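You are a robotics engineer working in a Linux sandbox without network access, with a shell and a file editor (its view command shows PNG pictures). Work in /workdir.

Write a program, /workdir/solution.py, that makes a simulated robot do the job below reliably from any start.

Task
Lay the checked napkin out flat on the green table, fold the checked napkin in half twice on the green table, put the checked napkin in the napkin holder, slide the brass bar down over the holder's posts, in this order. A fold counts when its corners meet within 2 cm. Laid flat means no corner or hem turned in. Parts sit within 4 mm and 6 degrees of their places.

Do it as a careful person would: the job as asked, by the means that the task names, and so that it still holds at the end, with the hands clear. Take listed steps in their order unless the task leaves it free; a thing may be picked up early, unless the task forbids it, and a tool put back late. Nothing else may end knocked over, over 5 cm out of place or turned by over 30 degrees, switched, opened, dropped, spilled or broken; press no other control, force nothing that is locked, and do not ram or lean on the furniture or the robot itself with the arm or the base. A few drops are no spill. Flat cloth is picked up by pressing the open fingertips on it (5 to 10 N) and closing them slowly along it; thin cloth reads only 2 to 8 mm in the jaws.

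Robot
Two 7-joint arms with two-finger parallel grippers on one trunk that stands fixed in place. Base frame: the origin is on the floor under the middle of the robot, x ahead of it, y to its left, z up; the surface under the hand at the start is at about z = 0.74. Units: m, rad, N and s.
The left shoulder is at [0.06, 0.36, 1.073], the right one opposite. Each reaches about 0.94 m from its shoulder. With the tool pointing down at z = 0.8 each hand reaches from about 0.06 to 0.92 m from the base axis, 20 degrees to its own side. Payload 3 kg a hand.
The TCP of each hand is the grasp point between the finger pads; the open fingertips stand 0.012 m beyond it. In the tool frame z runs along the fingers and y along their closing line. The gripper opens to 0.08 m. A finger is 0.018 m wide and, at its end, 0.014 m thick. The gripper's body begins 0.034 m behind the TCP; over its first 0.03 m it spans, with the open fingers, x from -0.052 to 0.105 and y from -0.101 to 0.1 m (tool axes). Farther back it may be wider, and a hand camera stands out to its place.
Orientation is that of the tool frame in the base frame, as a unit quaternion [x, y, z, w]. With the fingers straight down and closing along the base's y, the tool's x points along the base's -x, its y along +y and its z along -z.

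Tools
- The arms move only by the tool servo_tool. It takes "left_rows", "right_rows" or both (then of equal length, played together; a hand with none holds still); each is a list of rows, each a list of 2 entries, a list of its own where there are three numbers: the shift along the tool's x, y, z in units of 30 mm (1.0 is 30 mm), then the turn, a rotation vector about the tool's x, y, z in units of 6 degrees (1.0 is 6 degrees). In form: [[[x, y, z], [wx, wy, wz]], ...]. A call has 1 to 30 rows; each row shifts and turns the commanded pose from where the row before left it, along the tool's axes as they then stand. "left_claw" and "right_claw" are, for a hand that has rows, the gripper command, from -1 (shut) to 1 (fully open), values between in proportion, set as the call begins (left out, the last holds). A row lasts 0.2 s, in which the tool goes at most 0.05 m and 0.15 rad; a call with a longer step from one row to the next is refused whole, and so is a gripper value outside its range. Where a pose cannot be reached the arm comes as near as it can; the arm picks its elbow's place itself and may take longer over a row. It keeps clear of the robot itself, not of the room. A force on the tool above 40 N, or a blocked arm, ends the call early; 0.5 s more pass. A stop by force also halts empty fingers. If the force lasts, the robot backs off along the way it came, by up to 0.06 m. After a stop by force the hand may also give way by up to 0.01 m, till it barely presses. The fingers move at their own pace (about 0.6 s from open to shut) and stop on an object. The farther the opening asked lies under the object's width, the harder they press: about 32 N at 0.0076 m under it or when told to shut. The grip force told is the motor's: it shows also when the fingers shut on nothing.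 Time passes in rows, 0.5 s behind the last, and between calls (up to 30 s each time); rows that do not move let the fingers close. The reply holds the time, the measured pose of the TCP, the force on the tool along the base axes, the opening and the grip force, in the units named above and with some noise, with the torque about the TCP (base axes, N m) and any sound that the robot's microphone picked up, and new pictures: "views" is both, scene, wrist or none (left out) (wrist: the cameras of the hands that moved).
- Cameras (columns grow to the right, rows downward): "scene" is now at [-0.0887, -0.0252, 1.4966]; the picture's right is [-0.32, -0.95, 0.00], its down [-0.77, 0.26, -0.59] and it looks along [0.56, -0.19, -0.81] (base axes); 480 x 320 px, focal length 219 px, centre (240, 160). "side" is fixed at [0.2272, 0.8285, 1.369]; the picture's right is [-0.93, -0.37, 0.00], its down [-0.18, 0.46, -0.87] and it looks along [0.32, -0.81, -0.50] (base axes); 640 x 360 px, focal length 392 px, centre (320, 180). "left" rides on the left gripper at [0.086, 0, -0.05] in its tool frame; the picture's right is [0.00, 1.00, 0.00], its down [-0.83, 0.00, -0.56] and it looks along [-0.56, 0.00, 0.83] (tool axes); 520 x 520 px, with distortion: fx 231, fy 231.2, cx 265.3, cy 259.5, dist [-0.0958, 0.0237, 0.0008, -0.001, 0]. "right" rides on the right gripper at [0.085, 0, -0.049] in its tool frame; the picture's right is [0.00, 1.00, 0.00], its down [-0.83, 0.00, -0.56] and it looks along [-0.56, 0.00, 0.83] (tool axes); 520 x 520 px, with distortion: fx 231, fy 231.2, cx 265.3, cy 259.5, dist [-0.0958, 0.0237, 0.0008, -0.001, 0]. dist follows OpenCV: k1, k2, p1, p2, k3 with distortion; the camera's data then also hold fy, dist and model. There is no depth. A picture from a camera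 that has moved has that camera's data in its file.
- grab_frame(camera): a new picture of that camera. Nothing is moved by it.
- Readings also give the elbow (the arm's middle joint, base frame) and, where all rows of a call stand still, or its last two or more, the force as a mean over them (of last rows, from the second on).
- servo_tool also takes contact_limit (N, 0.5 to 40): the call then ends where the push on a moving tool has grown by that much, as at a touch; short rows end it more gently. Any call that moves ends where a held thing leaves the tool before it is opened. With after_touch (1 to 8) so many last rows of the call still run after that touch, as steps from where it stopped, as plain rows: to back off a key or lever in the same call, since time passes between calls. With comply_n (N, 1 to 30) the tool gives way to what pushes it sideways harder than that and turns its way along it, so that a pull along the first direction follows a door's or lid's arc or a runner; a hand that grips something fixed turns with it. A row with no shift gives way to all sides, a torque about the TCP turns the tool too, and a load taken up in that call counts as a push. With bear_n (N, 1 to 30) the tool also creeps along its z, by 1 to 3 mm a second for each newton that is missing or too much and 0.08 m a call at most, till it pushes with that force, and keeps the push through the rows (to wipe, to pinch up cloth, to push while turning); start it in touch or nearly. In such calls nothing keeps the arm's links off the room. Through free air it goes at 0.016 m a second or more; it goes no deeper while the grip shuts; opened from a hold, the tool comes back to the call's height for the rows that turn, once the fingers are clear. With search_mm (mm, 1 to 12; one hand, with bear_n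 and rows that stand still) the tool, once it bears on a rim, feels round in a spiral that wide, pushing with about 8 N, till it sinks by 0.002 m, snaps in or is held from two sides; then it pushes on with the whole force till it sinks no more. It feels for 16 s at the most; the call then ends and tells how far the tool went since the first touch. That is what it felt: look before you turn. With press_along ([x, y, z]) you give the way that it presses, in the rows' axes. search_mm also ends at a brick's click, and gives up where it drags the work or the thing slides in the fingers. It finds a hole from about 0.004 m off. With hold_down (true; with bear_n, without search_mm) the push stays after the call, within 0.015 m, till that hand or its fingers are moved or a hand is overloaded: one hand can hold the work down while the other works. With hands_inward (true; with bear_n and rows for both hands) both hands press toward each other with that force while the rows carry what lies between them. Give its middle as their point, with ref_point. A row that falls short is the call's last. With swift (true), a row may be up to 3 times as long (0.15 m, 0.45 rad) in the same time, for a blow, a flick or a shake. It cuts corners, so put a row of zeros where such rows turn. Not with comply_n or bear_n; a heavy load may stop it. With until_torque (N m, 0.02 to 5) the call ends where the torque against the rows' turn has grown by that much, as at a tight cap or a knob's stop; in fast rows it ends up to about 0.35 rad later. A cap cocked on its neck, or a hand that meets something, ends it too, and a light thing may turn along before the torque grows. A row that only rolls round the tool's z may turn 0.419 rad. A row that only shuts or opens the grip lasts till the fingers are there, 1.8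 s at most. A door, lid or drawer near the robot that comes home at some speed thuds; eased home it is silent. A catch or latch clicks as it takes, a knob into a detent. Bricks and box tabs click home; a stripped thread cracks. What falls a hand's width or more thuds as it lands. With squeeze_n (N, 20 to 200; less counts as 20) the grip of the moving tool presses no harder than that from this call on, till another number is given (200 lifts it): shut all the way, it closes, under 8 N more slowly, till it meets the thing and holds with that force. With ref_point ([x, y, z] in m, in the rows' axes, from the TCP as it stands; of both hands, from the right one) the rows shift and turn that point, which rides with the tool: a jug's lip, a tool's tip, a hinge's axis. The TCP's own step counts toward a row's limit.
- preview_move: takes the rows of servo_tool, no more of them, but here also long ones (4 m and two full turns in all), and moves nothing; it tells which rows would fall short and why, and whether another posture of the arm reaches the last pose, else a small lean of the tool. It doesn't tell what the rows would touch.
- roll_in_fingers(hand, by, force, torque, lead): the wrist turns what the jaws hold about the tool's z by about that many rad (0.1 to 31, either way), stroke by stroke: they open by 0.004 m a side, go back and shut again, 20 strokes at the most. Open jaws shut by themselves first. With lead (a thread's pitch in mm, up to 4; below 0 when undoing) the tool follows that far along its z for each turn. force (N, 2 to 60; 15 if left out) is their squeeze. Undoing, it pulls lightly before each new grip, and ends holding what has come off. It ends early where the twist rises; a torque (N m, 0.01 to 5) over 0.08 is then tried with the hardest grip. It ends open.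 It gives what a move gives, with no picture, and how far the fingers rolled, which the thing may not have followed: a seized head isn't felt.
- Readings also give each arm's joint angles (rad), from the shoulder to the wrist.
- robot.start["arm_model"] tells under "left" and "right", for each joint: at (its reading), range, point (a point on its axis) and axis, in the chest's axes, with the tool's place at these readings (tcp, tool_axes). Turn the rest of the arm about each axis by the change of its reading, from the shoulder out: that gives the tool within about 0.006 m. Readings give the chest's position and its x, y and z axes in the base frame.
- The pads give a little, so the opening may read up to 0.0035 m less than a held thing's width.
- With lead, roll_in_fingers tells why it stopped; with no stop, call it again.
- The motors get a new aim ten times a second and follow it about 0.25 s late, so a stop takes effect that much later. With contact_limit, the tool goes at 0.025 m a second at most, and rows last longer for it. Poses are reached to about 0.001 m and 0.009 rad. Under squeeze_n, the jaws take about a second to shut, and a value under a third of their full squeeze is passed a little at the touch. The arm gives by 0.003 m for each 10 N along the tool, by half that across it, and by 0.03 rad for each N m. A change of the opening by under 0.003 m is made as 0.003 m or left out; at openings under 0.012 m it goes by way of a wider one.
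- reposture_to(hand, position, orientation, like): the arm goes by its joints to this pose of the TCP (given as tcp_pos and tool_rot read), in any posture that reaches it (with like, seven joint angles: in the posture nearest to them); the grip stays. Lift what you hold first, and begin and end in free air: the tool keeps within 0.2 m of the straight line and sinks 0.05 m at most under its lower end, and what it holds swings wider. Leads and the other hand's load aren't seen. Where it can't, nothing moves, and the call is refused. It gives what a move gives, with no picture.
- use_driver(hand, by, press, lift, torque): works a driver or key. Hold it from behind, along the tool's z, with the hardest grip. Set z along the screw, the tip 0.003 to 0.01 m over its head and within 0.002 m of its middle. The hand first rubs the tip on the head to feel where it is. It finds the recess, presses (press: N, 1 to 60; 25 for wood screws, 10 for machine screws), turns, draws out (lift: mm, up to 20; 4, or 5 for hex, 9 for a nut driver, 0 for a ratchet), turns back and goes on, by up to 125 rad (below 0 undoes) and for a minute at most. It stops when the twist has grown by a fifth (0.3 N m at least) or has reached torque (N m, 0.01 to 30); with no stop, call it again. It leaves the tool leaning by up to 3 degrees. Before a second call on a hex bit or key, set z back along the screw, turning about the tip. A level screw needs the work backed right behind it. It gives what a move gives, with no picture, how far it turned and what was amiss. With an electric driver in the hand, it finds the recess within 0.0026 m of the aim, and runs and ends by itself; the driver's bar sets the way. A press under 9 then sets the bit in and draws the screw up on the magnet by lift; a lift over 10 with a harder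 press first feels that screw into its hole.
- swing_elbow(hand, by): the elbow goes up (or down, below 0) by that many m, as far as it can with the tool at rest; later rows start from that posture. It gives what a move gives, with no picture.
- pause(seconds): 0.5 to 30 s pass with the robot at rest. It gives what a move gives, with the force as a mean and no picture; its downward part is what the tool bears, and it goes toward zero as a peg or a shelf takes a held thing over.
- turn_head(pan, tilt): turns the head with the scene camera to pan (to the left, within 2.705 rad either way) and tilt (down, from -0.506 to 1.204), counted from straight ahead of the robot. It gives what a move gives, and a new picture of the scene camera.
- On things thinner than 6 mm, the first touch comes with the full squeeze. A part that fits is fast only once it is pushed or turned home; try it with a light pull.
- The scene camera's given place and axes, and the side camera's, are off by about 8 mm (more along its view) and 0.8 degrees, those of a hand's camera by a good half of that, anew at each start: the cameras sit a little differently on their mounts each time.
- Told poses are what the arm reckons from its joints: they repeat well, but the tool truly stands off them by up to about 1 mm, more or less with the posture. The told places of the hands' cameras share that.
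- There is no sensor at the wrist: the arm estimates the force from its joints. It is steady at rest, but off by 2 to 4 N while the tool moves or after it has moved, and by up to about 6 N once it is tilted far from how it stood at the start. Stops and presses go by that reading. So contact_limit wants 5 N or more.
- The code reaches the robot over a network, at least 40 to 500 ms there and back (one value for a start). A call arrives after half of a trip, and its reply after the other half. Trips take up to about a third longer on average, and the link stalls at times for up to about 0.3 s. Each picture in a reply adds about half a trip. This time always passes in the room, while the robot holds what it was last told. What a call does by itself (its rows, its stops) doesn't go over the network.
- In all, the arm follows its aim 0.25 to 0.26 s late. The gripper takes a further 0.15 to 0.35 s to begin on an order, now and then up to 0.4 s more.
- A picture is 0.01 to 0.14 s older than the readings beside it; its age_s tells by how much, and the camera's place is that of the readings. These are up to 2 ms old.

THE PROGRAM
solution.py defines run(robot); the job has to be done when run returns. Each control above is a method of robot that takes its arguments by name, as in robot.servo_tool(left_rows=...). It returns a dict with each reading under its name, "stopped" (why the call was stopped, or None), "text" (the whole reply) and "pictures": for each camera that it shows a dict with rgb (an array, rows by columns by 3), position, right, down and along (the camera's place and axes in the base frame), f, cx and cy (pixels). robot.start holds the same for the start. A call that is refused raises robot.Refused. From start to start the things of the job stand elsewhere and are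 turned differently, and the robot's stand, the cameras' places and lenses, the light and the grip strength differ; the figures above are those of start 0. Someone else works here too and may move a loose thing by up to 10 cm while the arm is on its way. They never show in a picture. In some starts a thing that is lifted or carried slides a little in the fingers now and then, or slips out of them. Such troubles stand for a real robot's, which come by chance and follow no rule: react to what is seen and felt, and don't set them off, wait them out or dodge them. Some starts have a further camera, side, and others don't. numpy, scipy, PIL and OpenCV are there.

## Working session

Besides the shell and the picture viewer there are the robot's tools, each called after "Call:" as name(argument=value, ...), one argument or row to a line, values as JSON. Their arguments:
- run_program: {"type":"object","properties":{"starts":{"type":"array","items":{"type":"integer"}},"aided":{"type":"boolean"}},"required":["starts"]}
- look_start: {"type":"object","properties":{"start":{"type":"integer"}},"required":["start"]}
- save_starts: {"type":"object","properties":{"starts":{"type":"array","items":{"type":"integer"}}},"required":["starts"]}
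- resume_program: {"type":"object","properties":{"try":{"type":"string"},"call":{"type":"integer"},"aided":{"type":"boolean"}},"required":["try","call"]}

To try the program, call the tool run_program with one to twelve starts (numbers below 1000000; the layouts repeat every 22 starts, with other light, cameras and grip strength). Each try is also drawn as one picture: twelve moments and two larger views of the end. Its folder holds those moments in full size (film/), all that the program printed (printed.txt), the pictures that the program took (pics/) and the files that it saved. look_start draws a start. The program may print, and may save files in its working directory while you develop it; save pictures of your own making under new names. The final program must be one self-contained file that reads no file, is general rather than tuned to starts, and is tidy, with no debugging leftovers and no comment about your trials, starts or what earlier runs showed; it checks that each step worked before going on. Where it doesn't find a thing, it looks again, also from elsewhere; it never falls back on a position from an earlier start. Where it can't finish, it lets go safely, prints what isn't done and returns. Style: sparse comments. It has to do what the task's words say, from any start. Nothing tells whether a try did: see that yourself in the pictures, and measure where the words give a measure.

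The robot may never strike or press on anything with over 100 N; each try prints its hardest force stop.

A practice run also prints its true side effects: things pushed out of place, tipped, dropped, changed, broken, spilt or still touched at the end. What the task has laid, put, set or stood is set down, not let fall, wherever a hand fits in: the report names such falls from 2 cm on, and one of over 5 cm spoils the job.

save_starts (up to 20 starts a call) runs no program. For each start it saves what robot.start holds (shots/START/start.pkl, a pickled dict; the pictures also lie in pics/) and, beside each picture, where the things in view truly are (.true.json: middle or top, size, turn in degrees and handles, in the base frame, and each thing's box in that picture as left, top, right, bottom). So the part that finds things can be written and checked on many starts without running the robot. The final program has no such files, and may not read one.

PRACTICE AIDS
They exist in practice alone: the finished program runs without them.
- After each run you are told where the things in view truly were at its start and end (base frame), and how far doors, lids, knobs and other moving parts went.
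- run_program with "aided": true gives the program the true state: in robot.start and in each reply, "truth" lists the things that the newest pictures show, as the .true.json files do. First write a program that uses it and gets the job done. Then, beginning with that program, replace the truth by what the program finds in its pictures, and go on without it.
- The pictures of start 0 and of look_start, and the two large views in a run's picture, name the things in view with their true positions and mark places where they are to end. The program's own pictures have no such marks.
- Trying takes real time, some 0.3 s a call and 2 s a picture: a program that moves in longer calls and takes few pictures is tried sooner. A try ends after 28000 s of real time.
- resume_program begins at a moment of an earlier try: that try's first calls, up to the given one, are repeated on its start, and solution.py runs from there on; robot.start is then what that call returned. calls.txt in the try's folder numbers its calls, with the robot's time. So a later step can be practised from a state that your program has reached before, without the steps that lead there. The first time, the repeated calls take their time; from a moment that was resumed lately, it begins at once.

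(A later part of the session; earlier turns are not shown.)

```bash
cd /workdir; cat src/shape.py src/hands.py src/parts.py src/station.py
```

```text
SIDE = 0.33
CHECK = SIDE / 28
BITE = 0.06


class Outline:
    """The napkin's silhouette as a closed line (anticlockwise, 2 mm steps), with the run of its checks."""

    def __init__(self, view, centre, z, size=(0.7, 0.9)):
        self.view = view
        self.grid = grid = Grid(centre, size, 0.0015)
        self.mask, seen = cloth_mask(view, grid, z)
        self.area = self.mask.sum() * grid.res ** 2
        self.share = self.area / SIDE ** 2
        self.found = self.share > 0.02
        if not self.found:
            return
        seen[[0, -1]] = seen[:, [0, -1]] = False
        self.whole = not (grow(self.mask, 2) & ~seen).any()
        self.centre = grid.xy[self.mask].mean(0)
        self.rgb = view.sample(grid.at(z))[0]
        line = max(cv2.findContours(self.mask.astype(np.uint8), cv2.RETR_EXTERNAL, cv2.CHAIN_APPROX_NONE)[0], key=len)
        line = ndimage.gaussian_filter1d(grid.world(line[:, 0]), 1.0, axis=0, mode="wrap")
        if cross(line, np.roll(line, -1, 0)).sum() < 0:
            line = line[::-1]
        line = np.vstack([line, line[:1]])
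        run = np.r_[0, np.cumsum(np.linalg.norm(np.diff(line, axis=0), axis=1))]
        self.line = np.stack([np.interp(np.arange(0, run[-1], 0.002), run, c) for c in line.T], 1)
        self.depth = (ndimage.distance_transform_edt(self.mask) - ndimage.distance_transform_edt(~self.mask)) * grid.res
        self.stripes = np.sqrt(np.maximum(view.tints(self.rgb)[0] - 0.15, 0))
        xx, xy, yy = (ndimage.gaussian_filter(self.stripes, 2, order=order) for order in ((2, 0), (1, 1), (0, 2)))
        weave = (xx - yy + 2j * xy) ** 2 * (self.depth > 0.007)
        self.weave = ndimage.gaussian_filter(weave, 7) / (ndimage.gaussian_filter(np.abs(weave), 7) + 1e-12)

    def read(self, image, xy):
        col, row = np.moveaxis(self.grid.pixel(xy), -1, 0)
        return ndimage.map_coordinates(image, [np.atleast_1d(row), np.atleast_1d(col)], order=1)

    def askew(self, xy, direction):
        """The angle between a direction and the checks at these places, in degrees."""
        return abs(wrap(np.degrees(np.angle(self.read(self.weave, xy).mean())) / 4 - heading(direction), 90))

    def tips(self):
        """The convex vertices; 'score' tells how much each looks like one of the napkin's own corners."""
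        line, n = self.line, len(self.line)
        back, ahead = np.roll(line, 11, 0) - line, np.roll(line, -11, 0) - line
        angle = np.degrees(np.arctan2(cross(ahead, back), (ahead * back).sum(1))) % 360
        tips = []
        for i in np.flatnonzero((angle <= ndimage.minimum_filter1d(angle, 19, mode="wrap")) & (angle < 158)):
            arms = [line[(i + s * np.arange(3, 19)) % n] for s in (1, -1)]
            (p, a, bend_a), (q, b, bend_b) = fit_line(arms[0]), fit_line(arms[1])
            opening = np.degrees(np.arctan2(cross(a, b), a @ b)) % 360
            at = p + a * cross(q - p, b) / cross(a, b) if 40 < opening < 140 else line[i]
            blunt = norm(at - line[i])
            at = at if blunt < 0.008 else line[i]
            inward = towards(heading(a) + opening / 2)
            skew = np.hypot(self.askew(at + 0.025 * a + 0.012 * inward, a), self.askew(at + 0.025 * b + 0.012 * inward, b))
            cost = ((opening - 90) / 20) ** 2 + (skew / 20) ** 2 + (blunt / 0.009) ** 2 + ((bend_a + bend_b) / 0.005) ** 2
            tips.append(dict(at=at, index=i, ahead=a, back=b, inward=inward, opening=opening, blunt=blunt, score=np.exp(-cost)))
        return tips

    def hems(self, tips):
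        """Pairs of tips with the cloth to the left of their chord, and the log odds that one whole hem joins them."""
        line, n, cells = self.line, len(self.line), self.grid.xy[self.mask]
        tangent = (np.roll(line, -6, 0) - np.roll(line, 6, 0)) @ [1, 1j]
        tangent /= np.abs(tangent) + 1e-9
        along_checks = (self.read(self.weave, line + 0.014 * np.c_[-tangent.imag, tangent.real]) / tangent ** 4).real
        bulk = [np.sum(np.linalg.norm(cells - tip["at"], axis=1) < 0.06) * self.grid.res ** 2 / (np.pi * 0.03 ** 2) for tip in tips]
        for a, bulk_a in zip(tips, bulk):
            for b, bulk_b in zip(tips, bulk):
                arc = (a["index"] + np.arange((b["index"] - a["index"]) % n)) % n
                along = unit(b["at"] - a["at"])
                if 0.19 < norm(b["at"] - a["at"]) < 0.42 and np.mean(cross(cells - a["at"], along) > 0) < 0.35:
                    bulge = max(cross(line[arc] - a["at"], along).max(), 0)
                    yield a, b, (1.1 + 1.7 * (a["score"] + b["score"]) - 1.45 * (bulk_a + bulk_b) - 19 * bulge
                                 - 14 * abs(0.002 * len(arc) - SIDE) + 1.8 * along_checks[arc[8:-8]].mean())

    def bite(self, target, closing):
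        """The place near the target where both open fingertips stand well on the cloth."""
        shifts = np.mgrid[-0.04:0.041:0.002, -0.04:0.041:0.002].reshape(2, -1).T
        cost = np.linalg.norm(shifts, axis=1)
        for side in (-1, 1):
            cost += 1.5 * np.maximum(0.008 - self.read(self.depth, target + shifts + side * (BITE / 2 + 0.005) * towards(closing)), 0)
        return target + shifts[cost.argmin()]

    def inside(self, start, way, depth):
        """The first place that lies this deep within the outline, on a ray that begins a little before start."""
        ray = start + np.outer(np.arange(-0.04, 0.12, 0.001), way)
        return ray[np.argmax(self.read(self.depth, ray) >= depth)]

    def halfway(self, a, b):
        """The place between two hems that has equally many checks to either side, and the number of all these checks."""
        along, run = unit(b - a), np.arange(0, norm(b - a), 0.001)
        band = a + run[:, None, None] * along + np.linspace(-CHECK, CHECK, 12)[:, None] * left_of(along)
        profile = self.read(self.stripes, band).mean(1)
        wave = (profile - ndimage.gaussian_filter1d(profile, 15)) * np.exp(-1j * np.pi * run / CHECK)
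        count = np.unwrap(np.angle(ndimage.gaussian_filter1d(wave, 14, mode="constant"))) / np.pi + run / CHECK + 0.5
        return a + along * np.interp(round((count[0] + count[-1]) / 2), count, run), count[-1] - count[0]

    def corners(self, first):
        """The outline's four outermost places, anticlockwise from the one that lies most in the direction first."""
        box = np.roll(self.box(), -np.argmax(self.box() @ first), 0)
        return np.array([self.line[np.argmax(self.line @ (box[i] - box[i - 2]))] for i in range(4)])

    def sides(self):
        box = self.box()
        return sorted((box[1] - box[0], box[2] - box[1]), key=norm)

    def box(self):
        """The corners of the smallest rectangle round the outline, anticlockwise."""
        corners = cv2.boxPoints(cv2.minAreaRect((self.line * 1000).astype(np.float32))).astype(float) / 1000
        return corners if cross(corners[1] - corners[0], corners[2] - corners[1]) > 0 else corners[::-1]


def fit_line(points):
    middle = points.mean(0)
    along = np.linalg.svd(points - middle, full_matrices=False)[2][0]
    along = along if along @ (points[-1] - points[0]) > 0 else -along
    return middle, along, np.std(cross(points - middle, along))


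def comfortable(hand, p, yaw):
    """The yaw nearest to this one that leaves the last joint some room at p."""
    middle = heading(p[:2] - SHOULDER[hand]) + WRIST_MIDDLE[hand]
    return middle + float(np.clip(wrap(yaw - middle), -138, 138))


def either_way(hand, p, closing):
    """Of the two yaws that close the jaws along this heading, the one that is easier on the wrist."""
    middle = heading(p[:2] - SHOULDER[hand]) + WRIST_MIDDLE[hand]
    return middle + wrap(closing - 90 - middle, 180)


def stance(hand, p, yaw, partner=None):
    """The rotation at p with this yaw. The wrist leans away from a partner hand, and as far as the arm's span asks."""
    wanted = 0 if partner is None else 17 * np.sign((partner[:2] - p[:2]) @ towards(yaw))
    degrees = np.array(sorted(range(-50, 51), key=abs))
    leans = np.r_[np.outer(wanted + degrees[:55], towards(yaw)), np.outer(degrees, unit(p[:2] - SHOULDER[hand]))]
    angles = np.radians(np.linalg.norm(leans, axis=1))
    fingers = np.c_[np.radians(leans) * np.sinc(angles / np.pi)[:, None], -np.cos(angles)]
    shoulder = xyz(SHOULDER[hand], SHOULDER_HEIGHT) - p
    spans = np.hypot(np.linalg.norm(np.cross(fingers, shoulder), axis=1) - 0.088, fingers @ shoulder + 0.207)
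    possible = (spans > 0.245) & (spans < 0.686)
    return tool(yaw, leans[possible.argmax() if possible.any() else -1])


def tip_at(xy, z, rot):
    """The TCP's place when the middle of the fingertips' lowest edge is at this place."""
    along, side = rot.apply(UP), rot.apply([1, 0, 0])
    return xyz(xy, z) - 0.012 * along + UP * 0.009 * abs(side[2])


BOARD, FLOOR, RIM, POST_TOP = TABLE + np.array([0.01, 0.016, 0.034, 0.078])
BAR_TOP, SEATED = BOARD + 0.014, RIM + 0.014
INSIDE, POST = 0.103, 0.114
LYING = np.array([0.02, 0.02, 0.005, 0.003, 0.003, 0.1])
HELD = np.array([0.005, 0.003, 0.001, 0.003, 0.05, 0.002])


def level(degrees):
    return Rot.from_euler("z", degrees, degrees=True)


def walnut(red, blue, light):
    return np.clip((red - 0.28) / 0.1, 0, 1) * np.clip((1 - light) / 0.3, 0, 1)


def brass(red, blue, light):
    return np.maximum(np.clip((-0.25 - blue) / 0.2, 0, 1) * (light > 0.35) * (red < 0.55), np.clip((light - 1.2) / 0.2, 0, 1))


def rectangle(length, width, span=0.4, sunk=0.0):
    """Points on the ends and the sides of a face that has its length along x, each with its outward normal."""
    ends = [((s * length / 2, y, 0), (s, 0, 0)) for s in (-1, 1) for y in np.linspace(-0.45, 0.45, int(width / 0.005)) * width]
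    return ends + [((x, s * width / 2, -sunk), (0, s, 0)) for s in (-1, 1) for x in np.linspace(-span, span, 40) * length]


def hole(x):
    return [(xyz((x, 0) + 0.0056 * towards(a), 0), xyz(-towards(a), 0)) for a in range(0, 360, 20)]


class Part:
    """A rigid thing, known by the edges of its top face, its colour, and the colour steps that show its edges."""

    def __init__(self, edges, likeness, steps):
        self.points, self.normals = np.array(edges).transpose(1, 0, 2)
        self.likeness, self.steps = likeness, np.array(steps).T

    def probe(self, view, pos, rot, offsets):
        places = pos + (self.points + np.reshape(offsets, (-1, 1, 1)) * self.normals) @ rot.as_matrix().T
        return (places,) + view.sample(places)

    def sight(self, view, pos, rot, reach):
        """Rays in the camera's axes to the edges found near the part's own, and their weights."""
        offsets = np.linspace(-reach, reach, 2 * int(reach / 0.0002) + 1)
        places, rgb, seen = self.probe(view, pos, rot, offsets)
        change = np.linalg.norm(ndimage.gaussian_filter1d(rgb / view.table @ self.steps, 3, axis=0, order=1).clip(0), axis=2)
        change *= seen.all(0) * (1 - 0.4 * (offsets[:, None] / reach) ** 2)
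        return (places[change.argmax(0), np.arange(len(self.points))] - view.p) @ view.R, np.minimum(change.max(0) / 0.008, 1)

    def misses(self, view, sighting, pos, rot):
        rays, camera = rot.inv().apply(sighting[0] @ view.R.T), rot.inv().apply(view.p - pos)
        return sighting[1] * ((camera + rays * (self.points - camera)[:, 2:] / rays[:, 2:] - self.points) * self.normals).sum(1)

    def fit(self, view, pos, rot, slack, reaches=(0.008, 0.004, 0.002)):
        """Refines a pose, which may be off by slack in its own shifts and turns; also tells how well each edge point agrees."""
        def pose(x):
            return pos + rot.apply((x * slack)[:3]), rot * Rot.from_rotvec((x * slack)[3:])
        x = np.zeros(6)
        for reach in reaches:
            sighting = self.sight(view, *pose(x), reach)
            x = optimize.least_squares(lambda x: np.r_[np.arcsinh(self.misses(view, sighting, *pose(x)) * 4 / reach), x], x).x
        return pose(x) + (sighting[1] * (abs(self.misses(view, sighting, *pose(x))) < 0.001),)

    def find(self, view, low, high):
        """The middle of the top face and the heading of its length, if the part lies in view between these heights."""
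        grid, half = Grid(view.p, 0.9, 0.004), self.points.max(0)
        x, y = (np.indices((81, 81)) - 40) * grid.res
        guesses, found = [], [(0, None, None)]
        for z in np.arange(low, high, 0.008):
            rgb, seen = view.sample(grid.at(z))
            likeness = seen * self.likeness(*view.tints(rgb))
            for angle in range(0, 180, 3):
                c, s = towards(angle)
                out = np.maximum(abs(c * x + s * y) - half[0], abs(c * y - s * x) - half[1])
                within, around = (out < 0) & (out > -0.01), (out > 0) & (out < 0.01)
                score = cv2.filter2D(likeness, -1, within / within.sum() - around / around.sum(), borderType=cv2.BORDER_CONSTANT)
                guesses.append((score.max(), xyz(grid.xy.reshape(-1, 2)[score.argmax()], z), angle))
        for _, pos, angle in sorted(guesses, key=lambda guess: -guess[0])[:8]:
            pos, rot, agrees = self.fit(view, pos, level(angle), LYING)
            within, around = self.likeness(*view.tints(self.probe(view, pos, rot, (-0.003, 0.003))[1])).mean(1)
            if low < pos[2] < high:
                found.append((agrees.mean() * (within - around), pos, wrap(heading(rot.apply([1, 0, 0])) - 90, 180) + 90))
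        score, pos, angle = max(found, key=lambda entry: entry[0])
        log('   part %.2f %.2f' % (max(g[0] for g in guesses), score), pos, angle)  #dev
        return (pos, angle) if score > 0.35 else None


ANY_STEP = np.r_[np.eye(3), -np.eye(3)] / 3
HOLDER = Part(rectangle(0.249, 0.226, sunk=0.007), walnut, [(-0.58, 1, 0)])
BAR = Part(rectangle(0.258, 0.026) + hole(-POST) + hole(POST), brass, ANY_STEP)
BAR_END = Part([edge for edge in rectangle(0.257, 0.025, span=0.48) + hole(-POST) if edge[0][0] < -0.1], brass, ANY_STEP)


def find_holder_in(view):
    leeway = 0.009 if view.adjusted else 0.025
    return HOLDER.find(view, RIM - leeway, RIM + leeway)


def find_bar_in(view):
    return BAR.find(view, TABLE + 0.008, POST_TOP + 0.02)


def find_held_bar(view, pos, rot):
    """The pose of the bar's top face, by the end and the hole next to the camera, if it lies near this pose."""
    def contrast(pose):
        rgb = BAR_END.probe(view, *pose, (-0.0008, 0.0008))[1]
        return np.minimum(np.linalg.norm(np.diff(np.log(rgb + 10), axis=0), axis=2), 0.6).mean()
    guesses = [(pos + rot.apply([x, y, 0]), rot * Rot.from_euler("y", pitch, degrees=True))
               for x in np.arange(-0.025, 0.0251, 0.001) for y in (-0.001, 0, 0.001) for pitch in range(-12, 13, 2)]
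    pose = BAR_END.fit(view, *max(guesses, key=contrast), HELD, (0.003, 0.002, 0.001))[:2]
    log('   contrast %.2f' % contrast(pose))  #dev
    return pose if contrast(pose) > 0.45 else None


def find_mount(views, pos, angle):
    """How the camera sits off its told place, from views of the holder out of different poses of the hand."""
    found = [(view, find_holder_in(view.adjust(np.zeros(6)))) for view in views]
    sightings = [(view, HOLDER.sight(view, pose[0], level(pose[1]), 0.002)) for view, pose in found if pose and abs(pose[1] - angle) < 5]
    if len(sightings) < 3:
        return None

    def misses(x):
        pose = xyz(pos[:2] + x[6:8], RIM), level(angle + np.degrees(x[8]))
        terms = [0.5 * np.arcsinh(HOLDER.misses(view.adjust(x[:6]), sighting, *pose) / 0.001) for view, sighting in sightings]
        return np.concatenate(terms + [x[:6] / [0.004, 0.004, 0.008, 0.008, 0.008, 0.008]])
    return optimize.least_squares(misses, np.zeros(9), x_scale=0.005).x[:6]


# The napkin is laid along a track beside the holder, where both hands reach: U runs along it and W from left to right.
ACROSS = -60.0
U, W = towards(ACROSS + 90), towards(ACROSS)
PARKED = {"left": np.array([0.42, 0.35, TABLE + 0.27]), "right": np.array([0.45, -0.4, TABLE + 0.3])}
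CAMERA = np.array([0.086, 0, -0.05])


class Failed(Exception):
    pass


class Station:
    """The robot at the table: finds the things there and gets the hands about."""

    def __init__(self, robot):
        self.bot = Bot(robot)
        self.holder = self.bar = None
        self.napkin = np.array([0.55, -0.6])

    def arcs(self, goals):
        """Ways up, across and down to the goals."""
        ways = {}
        for hand, (p, rot) in goals.items():
            here, top = self.bot.pos(hand), TABLE + 0.13
            out = here[:2] - SHOULDER[hand]
            ways[hand] = [(xyz(SHOULDER[hand] + unit(out) * max(norm(out), 0.37), max(here[2], top)), None),
                          (xyz(p, max(p[2], top)), rot), (p, rot)]
        return ways

    def go(self, goals):
        """Takes empty hands to poses in free air, and untwists the arms where that is needed."""
        bot = self.bot
        if goals:
            bot.move(self.arcs(goals), **claws(goals, 0.08))
        for hand, (p, rot) in goals.items():
            if norm(bot.pos(hand) - p) > 0.015:
                bot.move(self.arcs({hand: (p, rot)}))
            if norm(bot.pos(hand) - p) > 0.015 or abs(bot.s[hand + "_joint angles"][2]) > 0.7:
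                log('REPOSTURE', hand, bot.pos(hand), p)  #dev
                bot.reposture(hand, p, rot)

    def alone(self, hand):
        """The goal that takes the other hand out of this one's way, unless it is there already."""
        other = HANDS[hand == "left"]
        return {other: (PARKED[other], tool(ACROSS * (other == "left")))} if norm(self.bot.pos(other) - PARKED[other]) > 0.015 else {}

    def look(self, xy, height, yaw=0, hand="right"):
        """A picture by the hand's camera from above this place."""
        rot = tool(yaw, -16 * towards(yaw))
        self.go({**self.alone(hand), hand: (xyz(xy, TABLE + height) - rot.apply(CAMERA), rot)})
        return self.bot.view(hand)

    def overhead(self, xy, hand="right"):
        """The place nearest to xy over which the hand's camera can stand."""
        out = xy - SHOULDER[hand]
        return SHOULDER[hand] + unit(out) * np.clip(norm(out), 0.32, 0.64)

    def locate(self, name, finder, places, height):
        """Looks from one place after the other until the thing shows, and then measures it from straight above."""
        for xy in places:
            for _ in range(3):
                pose = finder(self.look(self.overhead(xy), height))
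                if not pose:
                    break
                if norm(self.overhead(pose[0][:2]) - self.overhead(xy)) < 0.02:
                    log('FOUND', name, pose, miss(self.bot, name, pose))  #dev
                    return pose
                xy = pose[0][:2]
        raise Failed(f"the {name} was not found")

    def find_holder(self):
        places = [self.holder[0][:2]] if self.holder else []
        places += [np.array(xy) for xy in ((0.45, -0.05), (0.6, -0.1), (0.45, 0.15), (0.45, -0.3), (0.6, -0.4), (0.5, -0.65))]
        self.holder = self.locate("napkin holder", find_holder_in, places, 0.32)

    def find_bar(self):
        places = [self.bar[0][:2]] if self.bar else []
        places += [self.in_holder(x, y) for x, y in ((-0.16, 0), (0, 0), (-0.1, -0.2), (-0.1, 0.15), (0.15, 0), (0.1, -0.25))]
        self.bar = self.locate("brass bar", find_bar_in, places, 0.27)

    def find_layout(self):
        self.go(self.alone("right"))
        self.find_holder()
        poses = ((0.05, 0.06, 0.34, 0), (-0.05, 0.05, 0.27, 170), (0.04, -0.07, 0.35, 90), (-0.06, -0.05, 0.28, 0))
        mount = find_mount([self.look(self.in_holder(x, y), height, yaw) for x, y, height, yaw in poses], *self.holder)
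        log('MOUNT', mount)  #dev
        if mount is not None:
            self.bot.mount["right"] = mount
        self.find_holder()
        self.find_bar()
        beside = self.in_holder(0, -0.3)
        self.front = table_edge(self.look(self.overhead(beside - [0.1, 0]), 0.38), beside, -X)[0]
        passing = self.holder[0][:2] + 0.214 * W
        self.near = passing + U * (max(0.293, self.front + 0.028) - passing[0]) / U[0]
        log('LAYOUT', self.front, self.near)  #dev

    def in_holder(self, x, y):
        """A place by the holder's own axes: its posts stand on y."""
        pos, angle = self.holder
        return pos[:2] + x * towards(angle - 90) + y * towards(angle)

    def holder_xy(self, p):
        return level(90 - self.holder[1]).apply(xyz(p, RIM) - self.holder[0])[:2]

    def track(self, along, across):
        return self.near + along * U + across * W

    def surface(self, xy):
        return FLOOR if abs(self.holder_xy(xy)).max() < INSIDE else TABLE

    def survey(self):
        """The napkin's outline."""
        others = [self.track(0.2, 0.15), self.track(0.1, 0.45), self.holder[0][:2], self.track(0.5, 0.3), self.track(0.5, -0.1)]
        for xy in [self.napkin] + others:
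            for height in (0.38, 0.42, 0.5):
                hand = "left" if norm(xy - SHOULDER["right"]) > max(norm(xy - SHOULDER["left"]), 0.66) else "right"
                shape = Outline(self.look(self.overhead(xy, hand), height, hand=hand), self.overhead(xy, hand), self.surface(xy) + 0.002)
                if not shape.found:
                    break
                xy = self.napkin = shape.centre
                if shape.whole or height == 0.5:
                    corners(self.bot)  #dev
                    return shape
        raise Failed("the napkin was not found")

    def is_clear(self, poses):
        """Tells whether a gripper in these poses keeps off the holder, its board and the bar."""
        spans = [((x, -0.12, RIM - 0.007), (x, 0.12, RIM - 0.007)) for x in (-0.113, -INSIDE, INSIDE, 0.113)]
        for side in (-1, 1):
            spans += [((-0.113, side * y, RIM), (0.113, side * y, RIM)) for y in (INSIDE, 0.125)]
            spans += [((0, side * POST, RIM), (0, side * POST, POST_TOP)), ((-0.19, side * 0.15, BOARD), (0.118, side * 0.15, BOARD))]
        points = [np.linspace(*(xyz(self.in_holder(x, y), z) for x, y, z in span), 20) for span in spans]
        points = np.vstack(points + [self.bar[0] + np.outer(np.linspace(-0.135, 0.135, 20), xyz(towards(self.bar[1]), 0))])
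        for p, rot in poses:
            x, y, z = rot.inv().apply(points - p).T
            body = (z < -0.029) & (((abs(x + 0.008) < 0.05) & (abs(y) < 0.106)) | ((x > 0) & (x < 0.111) & (abs(y) < 0.022)))
            if (body | ((z < 0.016) & (abs(x) < 0.016) & (abs(y) < 0.058))).any():
                return False
        return True

    def fits(self, ways):
        """Tells whether the arms can go these ways without meeting anything."""
        return all(map(self.is_clear, self.bot.paths(ways, 0.012, 8).values())) and self.bot.can(ways)


def table_edge(view, xy, way):
    """Where the table ends, followed this way from a place on it."""
    ray = xy + np.outer(np.arange(0, 0.4, 0.001), way)
    band = ray[:, None] + np.outer(np.linspace(-0.15, 0.15, 100), left_of(way))
    rgb, seen = view.sample(np.dstack([band, np.full(band.shape[:2], TABLE)]))
    red, blue, _ = view.tints(cv2.blur(rgb, (3, 3)))
    green = (seen & (abs(red) < 0.1) & (abs(blue) < 0.12)).mean(1) > 0.25
    return ray[::-1][ndimage.binary_opening(green, iterations=15)[::-1].argmax()]
```

```bash
cd /workdir; cat src/cloth.py
```

```text
class Cloth(Station):
    """The ways to handle cloth. Grips give, for each hand, the fingertips' place and the rotation."""

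    def __init__(self, robot):
        super().__init__(robot)
        self.missed = []

    def grip(self, hand, xy, yaw, partner=None, slide=0):
        """The grip at this place, or None if the hand can't set both fingertips down there and then slide so far."""
        rot = stance(hand, xyz(xy, self.surface(xy) + 0.012), yaw, partner)
        if xy[0] < self.front + 0.02 or abs(rot.apply([0, 1, 0])[2]) > 0.03 or norm(yaw_lean(rot)[1]) > 28:
            return None
        return (np.array(xy), rot) if self.is_clear([(tip_at(p, self.surface(xy), rot), rot) for p in (xy, xy + slide)]) else None

    def single_grip(self, xy, closing):
        yaw = either_way("right", xy, closing)
        return self.grip("right", xy, yaw) or self.grip("right", xy, comfortable("right", xy, yaw + 180))

    def double_grip(self, ends, shape=None, slide=0):
        """Grips at both ends that close across the line between them, with the cameras facing apart where they can.
        Given the outline, they may turn and shift a little to get a hold."""
        chord, slack = heading(ends[1] - ends[0]), (0, 15, -15, 30, -30) if shape else (0,)
        if not -135 < chord < -20 or norm(ends[1] - SHOULDER["right"]) < 0.39:
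            return None
        grips = {}
        for hand, end, other, yaws in zip(HANDS, ends, ends[::-1], ((chord, chord - 180), (chord + 180, chord))):
            for yaw in (comfortable(hand, end, yaw + off) for off in slack for yaw in yaws):
                if not grips.get(hand) and abs(wrap(yaw - chord, 180)) < max(slack) + 5 and self.grip(hand, end, yaw, other, slide):
                    grips[hand] = self.grip(hand, shape.bite(end, yaw + 90) if shape else end, yaw, other)
            if not grips.get(hand):
                return None
        return grips if not shape or norm(grips["left"][0] - grips["right"][0]) > 0.16 else None

    def over(self, grips, *heights):
        return {hand: [(tip_at(xy, self.surface(xy) + z, rot), rot) for z in heights] for hand, (xy, rot) in grips.items()}

    def approach(self, grips):
        return self.arcs({hand: way[0] for hand, way in self.over(grips, 0.06).items()})

    def reachable(self, grips):
        return bool(grips) and self.fits({hand: self.approach(grips)[hand] + way for hand, way in self.over(grips, 0.004).items()})

    def touch(self, grips, opening, force):
        arrived = self.bot.move(self.approach(grips), **claws(grips, opening))
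        if arrived:
            self.bot.move(self.over(grips, 0.02, 0.011), step=0.03)
            self.press(grips, force)
        return arrived

    def press(self, grips, force):
        """Sets the fingertips on the cloth with this force, and rolls each hand until both its fingers bear alike."""
        bot = self.bot
        bot.move(self.over(grips, 0.0075))
        unloaded = {hand: bot.roll(hand) for hand in grips}
        bot.move({hand: (bot.pos(hand) - (0.005 + 0.00025 * force) * UP, None) for hand in grips}, step=0.003)
        for i in range(7):
            errors = {hand: (force - bot.force(hand)[2], bot.roll(hand) - unloaded[hand]) for hand in grips}
            if all(abs(lack) < 1 + 0.1 * force and abs(roll) < 0.0012 for hand, (lack, roll) in errors.items()):
                break
            unloaded = {hand: bot.roll(hand) for hand in grips}
            bot.move({hand: (bot.pos(hand) + self.sink(hand, force), bot.rot(hand) * Rot.from_rotvec([-roll, 0, 0]))
                      for hand, (lack, roll) in errors.items()}, step=0.002)
        st(bot, 'touch%d %s' % (i, np.array([1000 * bot.roll(hand) for hand in grips]).round(0)))  #dev

    def holds(self, hands, least=0.0008):
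        return all(self.bot.gap(hand) > least for hand in hands)

    def pinch(self, grips, gaps=(BITE,), force=12, anchor=(0, 0), least=0.0008):
        """Gathers cloth between the fingertips, closing through these gaps, and lifts it a little.
        With an anchor, a level direction, the finger on that side stays put while the other one comes to it."""
        bot, anchor = self.bot, xyz(anchor, 0)
        if not self.touch(grips, gaps[0], force):
            self.missed += [xy for xy, _ in grips.values()]
            return False
        for wider, gap in zip(gaps, [*gaps[1:], 0]):
            shifts = np.outer((0.3, 0.7, 1, 1) if anchor.any() else [0], anchor) * (wider - max(gap, 0.004)) / 2
            if not bot.shift(grips, *shifts, **claws(grips, gap)):
                bot.move({hand: (bot.pos(hand) + self.sink(hand, force), None) for hand in grips})
            DEV['each'](bot, gap)  #dev
        for _ in range(3):
            if any(bot.gap(hand) > 0.008 for hand in grips):
                bot.jaws(grips, 0)
        st(bot, 'shut')  #dev
        held = self.holds(grips, least)
        bot.shift(grips, held * (0.03 * UP + 0.02 * anchor), step=0.01)
        st(bot, 'lift')  #dev
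        if held and self.holds(grips):
            self.missed = []
            return True
        log('MISS')  #dev
        self.missed += [xy for hand, (xy, _) in grips.items() if not self.holds([hand], least)]
        bot.move(self.over(grips, 0.006), step=0.01)
        self.let_go(grips, gaps[0])
        return False

    def let_go(self, hands, opening=0.07, away=(0, 0)):
        self.bot.jaws(hands, opening)
        self.bot.shift(hands, xyz(away, 0) * 0.015 + 0.01 * UP, xyz(away, 0) * 0.03 + 0.05 * UP, step=0.02)

    def stroke(self, hand, grip, goal, force, turn=0):
        """Presses the open fingertips on the cloth and slides it over the table, until they are at the goal."""
        bot = self.bot
        if self.touch({hand: grip}, 0.08, force):
            goal = bot.pos(hand) + xyz(goal - grip[0], 0), level(turn) * grip[1]
            bot.move({hand: goal}, step=0.02, turn=6)
            st(bot, 'stroked')  #dev
            bot.shift([hand], 0.05 * UP, step=0.025)

    def sink(self, hand, force):
        """The shift that makes the hand press with this force."""
        return -np.clip(0.00025 * (force - self.bot.force(hand)[2]), -0.004, 0.004) * UP

    def smooth(self, grips, way, force):
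        """Sets the shut fingertips down and opens them: one holds the cloth, while the other strokes it this way."""
        bot = self.bot
        self.press(grips, force)
        for opening in np.linspace(0.004, 0.08, 5)[1:]:
            bot.move({hand: [(bot.pos(hand) + self.sink(hand, force) + xyz(0.0095 * part * way, 0), None) for part in (0.3, 0.7, 1, 1)]
                      for hand in grips}, **claws(grips, opening))
        st(self.bot, 'smoothed')  #dev
        bot.shift(grips, 0.05 * UP)

    def draw_on(self, way):
        """Pins the hem under the leading fingers, lets the rest go and draws it on, so that no slack is left."""
        bot = self.bot
        bot.move({hand: (bot.pos(hand) - 0.006 * UP, tipped(-4 * way) * bot.rot(hand)) for hand in HANDS}, step=0.003)
        for _ in range(3):
            bot.move({hand: (bot.pos(hand) + self.sink(hand, 6), None) for hand in HANDS})
        st(self.bot, 'pinned')  #dev
        bot.jaws(HANDS, 0.06)
        st(self.bot, 'opened')  #dev
        DEV['at']('opened')  #dev
        for _ in range(2):
            bot.move({hand: (bot.pos(hand) + self.sink(hand, 8) + xyz(0.04 * way, 0), None) for hand in HANDS}, step=0.013)
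        st(self.bot, 'slid')  #dev
        bot.shift(HANDS, 0.05 * UP, step=0.025)

    def chord(self):
        return (self.bot.tips("right") - self.bot.tips("left"))[:2]

    def abreast(self, stations):
        """Ways for both hands through stations: the left fingertips' place and height, and the heading to the right ones."""
        ways = {hand: [] for hand in HANDS}
        for left, z, across in stations:
            ends = left, left + norm(self.chord()) * towards(across)
            for hand, xy, other in zip(HANDS, ends, ends[::-1]):
                yaw = yaw_lean(self.bot.rot(hand))[0] + across - heading(self.chord())
                rot = stance(hand, xyz(xy, TABLE + z + 0.012), comfortable(hand, xy, yaw), other)
                ways[hand].append((tip_at(xy, TABLE + z, rot), rot))
        return ways

    def carry(self, stations, step):
        return self.bot.move(self.abreast(stations), step=step)

    def lay(self, ways, step):
        """Goes down these ways; after a stop it still goes on to their ends, so that nothing is let go from high up."""
        if not self.bot.move(ways, step=step):
            self.bot.move({hand: way[-1] for hand, way in ways.items()}, step=step)
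        st(self.bot, 'laid')  #dev

    def first_fitting(self, plans):
        """The first of these lists of stations that both hands can go through."""
        return next((stations for stations in plans if self.fits(self.abreast(stations))), plans[-1])


class Flattening(Cloth):
    """Opens the napkin step by step: by one tip while no hem shows, then by the ends of a hem."""

    def __init__(self, robot):
        super().__init__(robot)
        self.moves_left = 80
        self.moves_left = DEV['moves']  #dev
        self.released, self.trailing = [], np.zeros(2)

    def doubt(self, xy):
        return sum(norm(xy - other) < 0.015 for other in self.missed)

    def corners(self, shape):
        """Near left, near right, far right and far left."""
        return shape.corners(-U - W)

    def trail(self, shape, tips):
        """Lifts the napkin by one tip and lays it down trailing, with its lowest corner on the track."""
        bot, options = self.bot, []
        middle = [dict(at=shape.centre - 0.045 * towards(a), inward=towards(a), score=-1) for a in (0, 45, 90, 135)]
        for tip in tips + middle:
            closing = heading(tip["inward"])
            grip = self.single_grip(shape.bite(tip["at"] + 0.045 * tip["inward"], closing), closing)
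            if grip:
                cramped = max(0.43 - norm(grip[0] - SHOULDER["right"]), 0)
                worth = tip["score"] + 3 * norm(tip["at"] - shape.centre) - 0.5 * self.doubt(grip[0]) - 5 * cramped
                options.append((worth - 0.7 * tip.get("held", 0), grip, tip["score"]))
        if not options:
            raise Failed("the napkin lies out of reach")
        _, grip, score = max(options, key=lambda option: option[0])
        draw(shape, tips, 'trail', [grip[0]])  #dev
        if not self.pinch({"right": grip}):
            return
        way, tail = towards(-68), self.track(0.19, 0.015)
        stations = [xyz(tail + s * way, TABLE + z) for s, z in ((-0.12, 0.47), (0.01, 0.37), (0.26, 0.09), (0.35, 0.03), (0.39, 0.017))]
        poses = [(p, stance("right", p, 25)) for p in stations]
        bot.move({"right": [(bot.pos("right") + 0.2 * UP, None), poses[0]]})
        self.lay({"right": poses[1:]}, 0.035)
        self.released, self.trailing = [(bot.pos("right")[:2], score)], np.zeros(2)
        self.let_go(["right"], away=way)
        self.napkin = tail + 0.2 * way

    def pairs(self, shape, tips, diagonals):
        """Ways to hold the napkin in two hands, the most promising first."""
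        offers = []
        for a, b, odds in shape.hems(tips):
            along = unit(b["at"] - a["at"])
            odds -= (1.5 if shape.share > 0.6 else 0.5) * (left_of(along) @ self.trailing)
            offers.append((a, b, odds, [(0.024, inset) for inset in ((0.04,) if shape.share < 0.55 else (0.057, 0.07, 0.04))]))
        for a, b in itertools.combinations(tips if diagonals else [], 2):
            if norm(b["at"] - a["at"]) > 0.32:
                offers.append((a, b, 2 * (a["score"] + b["score"]) + 10 * min(norm(b["at"] - a["at"]), 0.4) - 7.5, [(0.04, 0)]))
        pairs = []
        for a, b, odds, insets in sorted(offers, key=lambda offer: -offer[2])[:8]:
            along = unit(b["at"] - a["at"])
            for short, inset in insets:
                ends = [(tip["at"] + short * sense * along + inset * left_of(along), tip["score"]) for tip, sense in ((a, 1), (b, -1))]
                ends, scores = zip(*sorted(ends, key=lambda end: end[0] @ towards(-75)))
                grips = self.double_grip(ends, shape)
                if grips:
                    odds -= 1.5 * sum(self.doubt(xy) for xy, _ in grips.values())
                    break
            pairs.append(dict(odds=odds, ends=ends, scores=scores, grips=grips, hem=inset > 0, body=np.sign((ends[1] - ends[0]) @ along)))
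        return sorted(pairs, key=lambda pair: -pair["odds"] - 1.2 * bool(pair["grips"]))

    def raise_taut(self, height, most):
        """Lifts what both hands hold and draws the right hand away until it is taut."""
        bot, left, clear = self.bot, self.bot.tips("left")[:2], self.track(0.2, 0)
        self.carry([(left + 0.3 * (clear - left), 0.4 * height, heading(self.chord())), (clear, height, ACROSS)], 0.045)
        out = xyz(unit(self.chord()), 0)
        if most > norm(self.chord()) and self.holds(HANDS):
            if not bot.shift(["right"], out * (most - norm(self.chord())), step=0.01, contact_limit=6):
                bot.shift(["right"], -0.01 * out)
        log('   span %.3f' % norm(self.chord()))  #dev

    def spread(self, pair, opened, body):
        """Hangs the napkin between both hands and lays it down, trailing toward the far end (body 1) or the near end (-1)."""
        if not self.pinch(pair["grips"]):
            return
        height = 0.29 if opened else 0.35
        self.raise_taut(height, 0.32 if opened else 0.41)
        way = ((0, height), (0.025, height - 0.035), (height - 0.08, 0.085))
        way += DEV.get('way', ((0.31, 0.05), (0.29, 0.011))) if opened else ((0.35, 0.04), (0.41, 0.025), (0.44, 0.008))
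        plans = [[(self.track(scale * (0.44 - s if body > 0 else s + 0.01), across), z, ACROSS) for s, z in way]
                 for scale in (1, 0.95, 0.88, 0.8) for across in (0.04, 0.024, 0.055)]
        stations = self.first_fitting(plans)
        log('   stations', stations[0][0], stations[-1][0])  #dev
        self.carry(stations[:1], 0.035)
        DEV['at']('hang')  #dev
        self.lay(self.abreast(stations[1:]), 0.025)
        DEV['at']('laid')  #dev
        self.released = [(self.bot.pos(hand)[:2], score) for hand, score in zip(HANDS, pair["scores"])]
        if opened:
            self.draw_on(-body * U)
        else:
            self.let_go(HANDS, away=-body * U)
        self.trailing = body * U
        self.napkin = stations[-1][0] + 0.14 * W + 0.08 * body * U

    def fetch(self, shape, pair):
        """Draws the napkin over the table by one end of the pair, until both hands can reach the pair."""
        for distance, i, turn in itertools.product(np.arange(0.04, 0.3, 0.03), (0, 1), (0, -20, 20, -40, 40, -60, 60, -80, 80)):
            xy, other = pair["ends"][i], pair["ends"][1 - i]
            out, axle = heading(xy - shape.centre), xy + 1.33 * (shape.centre - xy)
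            goal = xy + distance * towards(out + turn)
            swing = wrap(heading(goal - axle) - out)
            follower = goal + norm(other - xy) * towards(heading(other - xy) + swing)
            if not (-0.01 < (goal - self.near) @ W < 0.04 and 0.05 < (goal - self.near) @ U < 0.36
                    and -115 < heading(follower - goal) < -35 and self.double_grip([goal, follower])):
                continue
            closing = heading(other - xy) + 90
            grip = self.single_grip(shape.bite(xy, closing), closing)
            if not grip or self.doubt(grip[0]):
                continue
            draw(shape, [], 'fetch%.1f' % pair['odds'], [*pair['ends'], goal])  #dev
            if self.pinch({"right": grip}):
                rot = tool(comfortable("right", goal, yaw_lean(grip[1])[0] + swing))
                self.lay(self.over({"right": (goal, rot)}, 0.015, 0.006), 0.02)
                self.released, self.trailing = [(goal, pair["scores"][i])], np.zeros(2)
                self.let_go(["right"], away=unit(goal - axle))
                self.napkin = shape.centre + goal - xy
            return True
        return False

    def is_flat(self, shape, tips):
        corners = self.corners(shape)
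        sides = np.linalg.norm(corners - np.roll(corners, 1, 0), axis=1)
        diagonals = np.linalg.norm(corners[:2] - corners[2:], axis=1)
        if shape.share > 0.9: log('flat?', sides, diagonals, '%.3f' % shape.share, np.array([min(tips, key=lambda t: norm(t['at'] - c))['blunt'] for c in corners]) * 1000, np.array([shape.halfway(*(shape.inside(p + 0.03 * left_of(unit(b - a)), unit(q - p), 0) for p, q in ((a, b), (b, a))))[1] for a, b in zip(corners, np.roll(corners, -1, 0))]))  #dev
        return sides.min() > SIDE - 0.016 and diagonals.min() > 1.414 * SIDE - 0.022 and shape.share > 0.965

    def flatten(self, usable):
        """Goes on until the napkin lies flat and usable gives something for its outline, which is then returned."""
        stale, best = 0, 0
        while True:
            shape = self.survey()
            tips = shape.tips()
            log('SURVEY', self.moves_left, 'share %.3f' % shape.share, 'stale', stale)  #dev
            result = self.is_flat(shape, tips) and usable(shape)
            if result:
                draw(shape, tips, 'FLAT')  #dev
                return result
            if not self.moves_left or time.time() - T0 > DEV['real']: draw(shape, tips, 'end'); self.moves_left = 0  #dev
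            if not self.moves_left:
                raise Failed("the napkin did not come to lie flat")
            self.moves_left -= 1
            for xy, score in self.released if tips else ():
                tip = min(tips, key=lambda tip: norm(tip["at"] - xy) - 0.3 * norm(tip["at"] - shape.centre))
                tip.update(score=max(tip["score"], 0.8 * score), held=True)
            if shape.share > best + 0.08:
                stale, best = min(stale, 1), shape.share
            opened = shape.share > 0.55
            least = (-3.5 if stale < 9 else 9) if opened else (-3, -2.5, -1.5, 0, 9)[min(stale, 4)]
            for pair in self.pairs(shape, tips, diagonals=not stale and shape.share < 0.62)[:5]:
                log('pair %.1f' % pair['odds'], pair['hem'], pair['body'], *pair['ends'], bool(pair['grips']))  #dev
                if pair["odds"] < least:
                    continue
                if self.reachable(pair["grips"]):
                    draw(shape, tips, ('diag' if not pair['hem'] else 'near' if pair['body'] > 0 else 'far') + '%.1f' % pair['odds'], [g[0] for g in pair['grips'].values()])  #dev
                    opened &= pair["hem"]
                    self.spread(pair, opened, pair["body"] if opened else -1)
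                elif pair["odds"] < -1 or not self.fetch(shape, pair):
                    continue
                stale += 1
                break
            else:
                self.trail(shape, tips)
                stale, best = 0, 0
```

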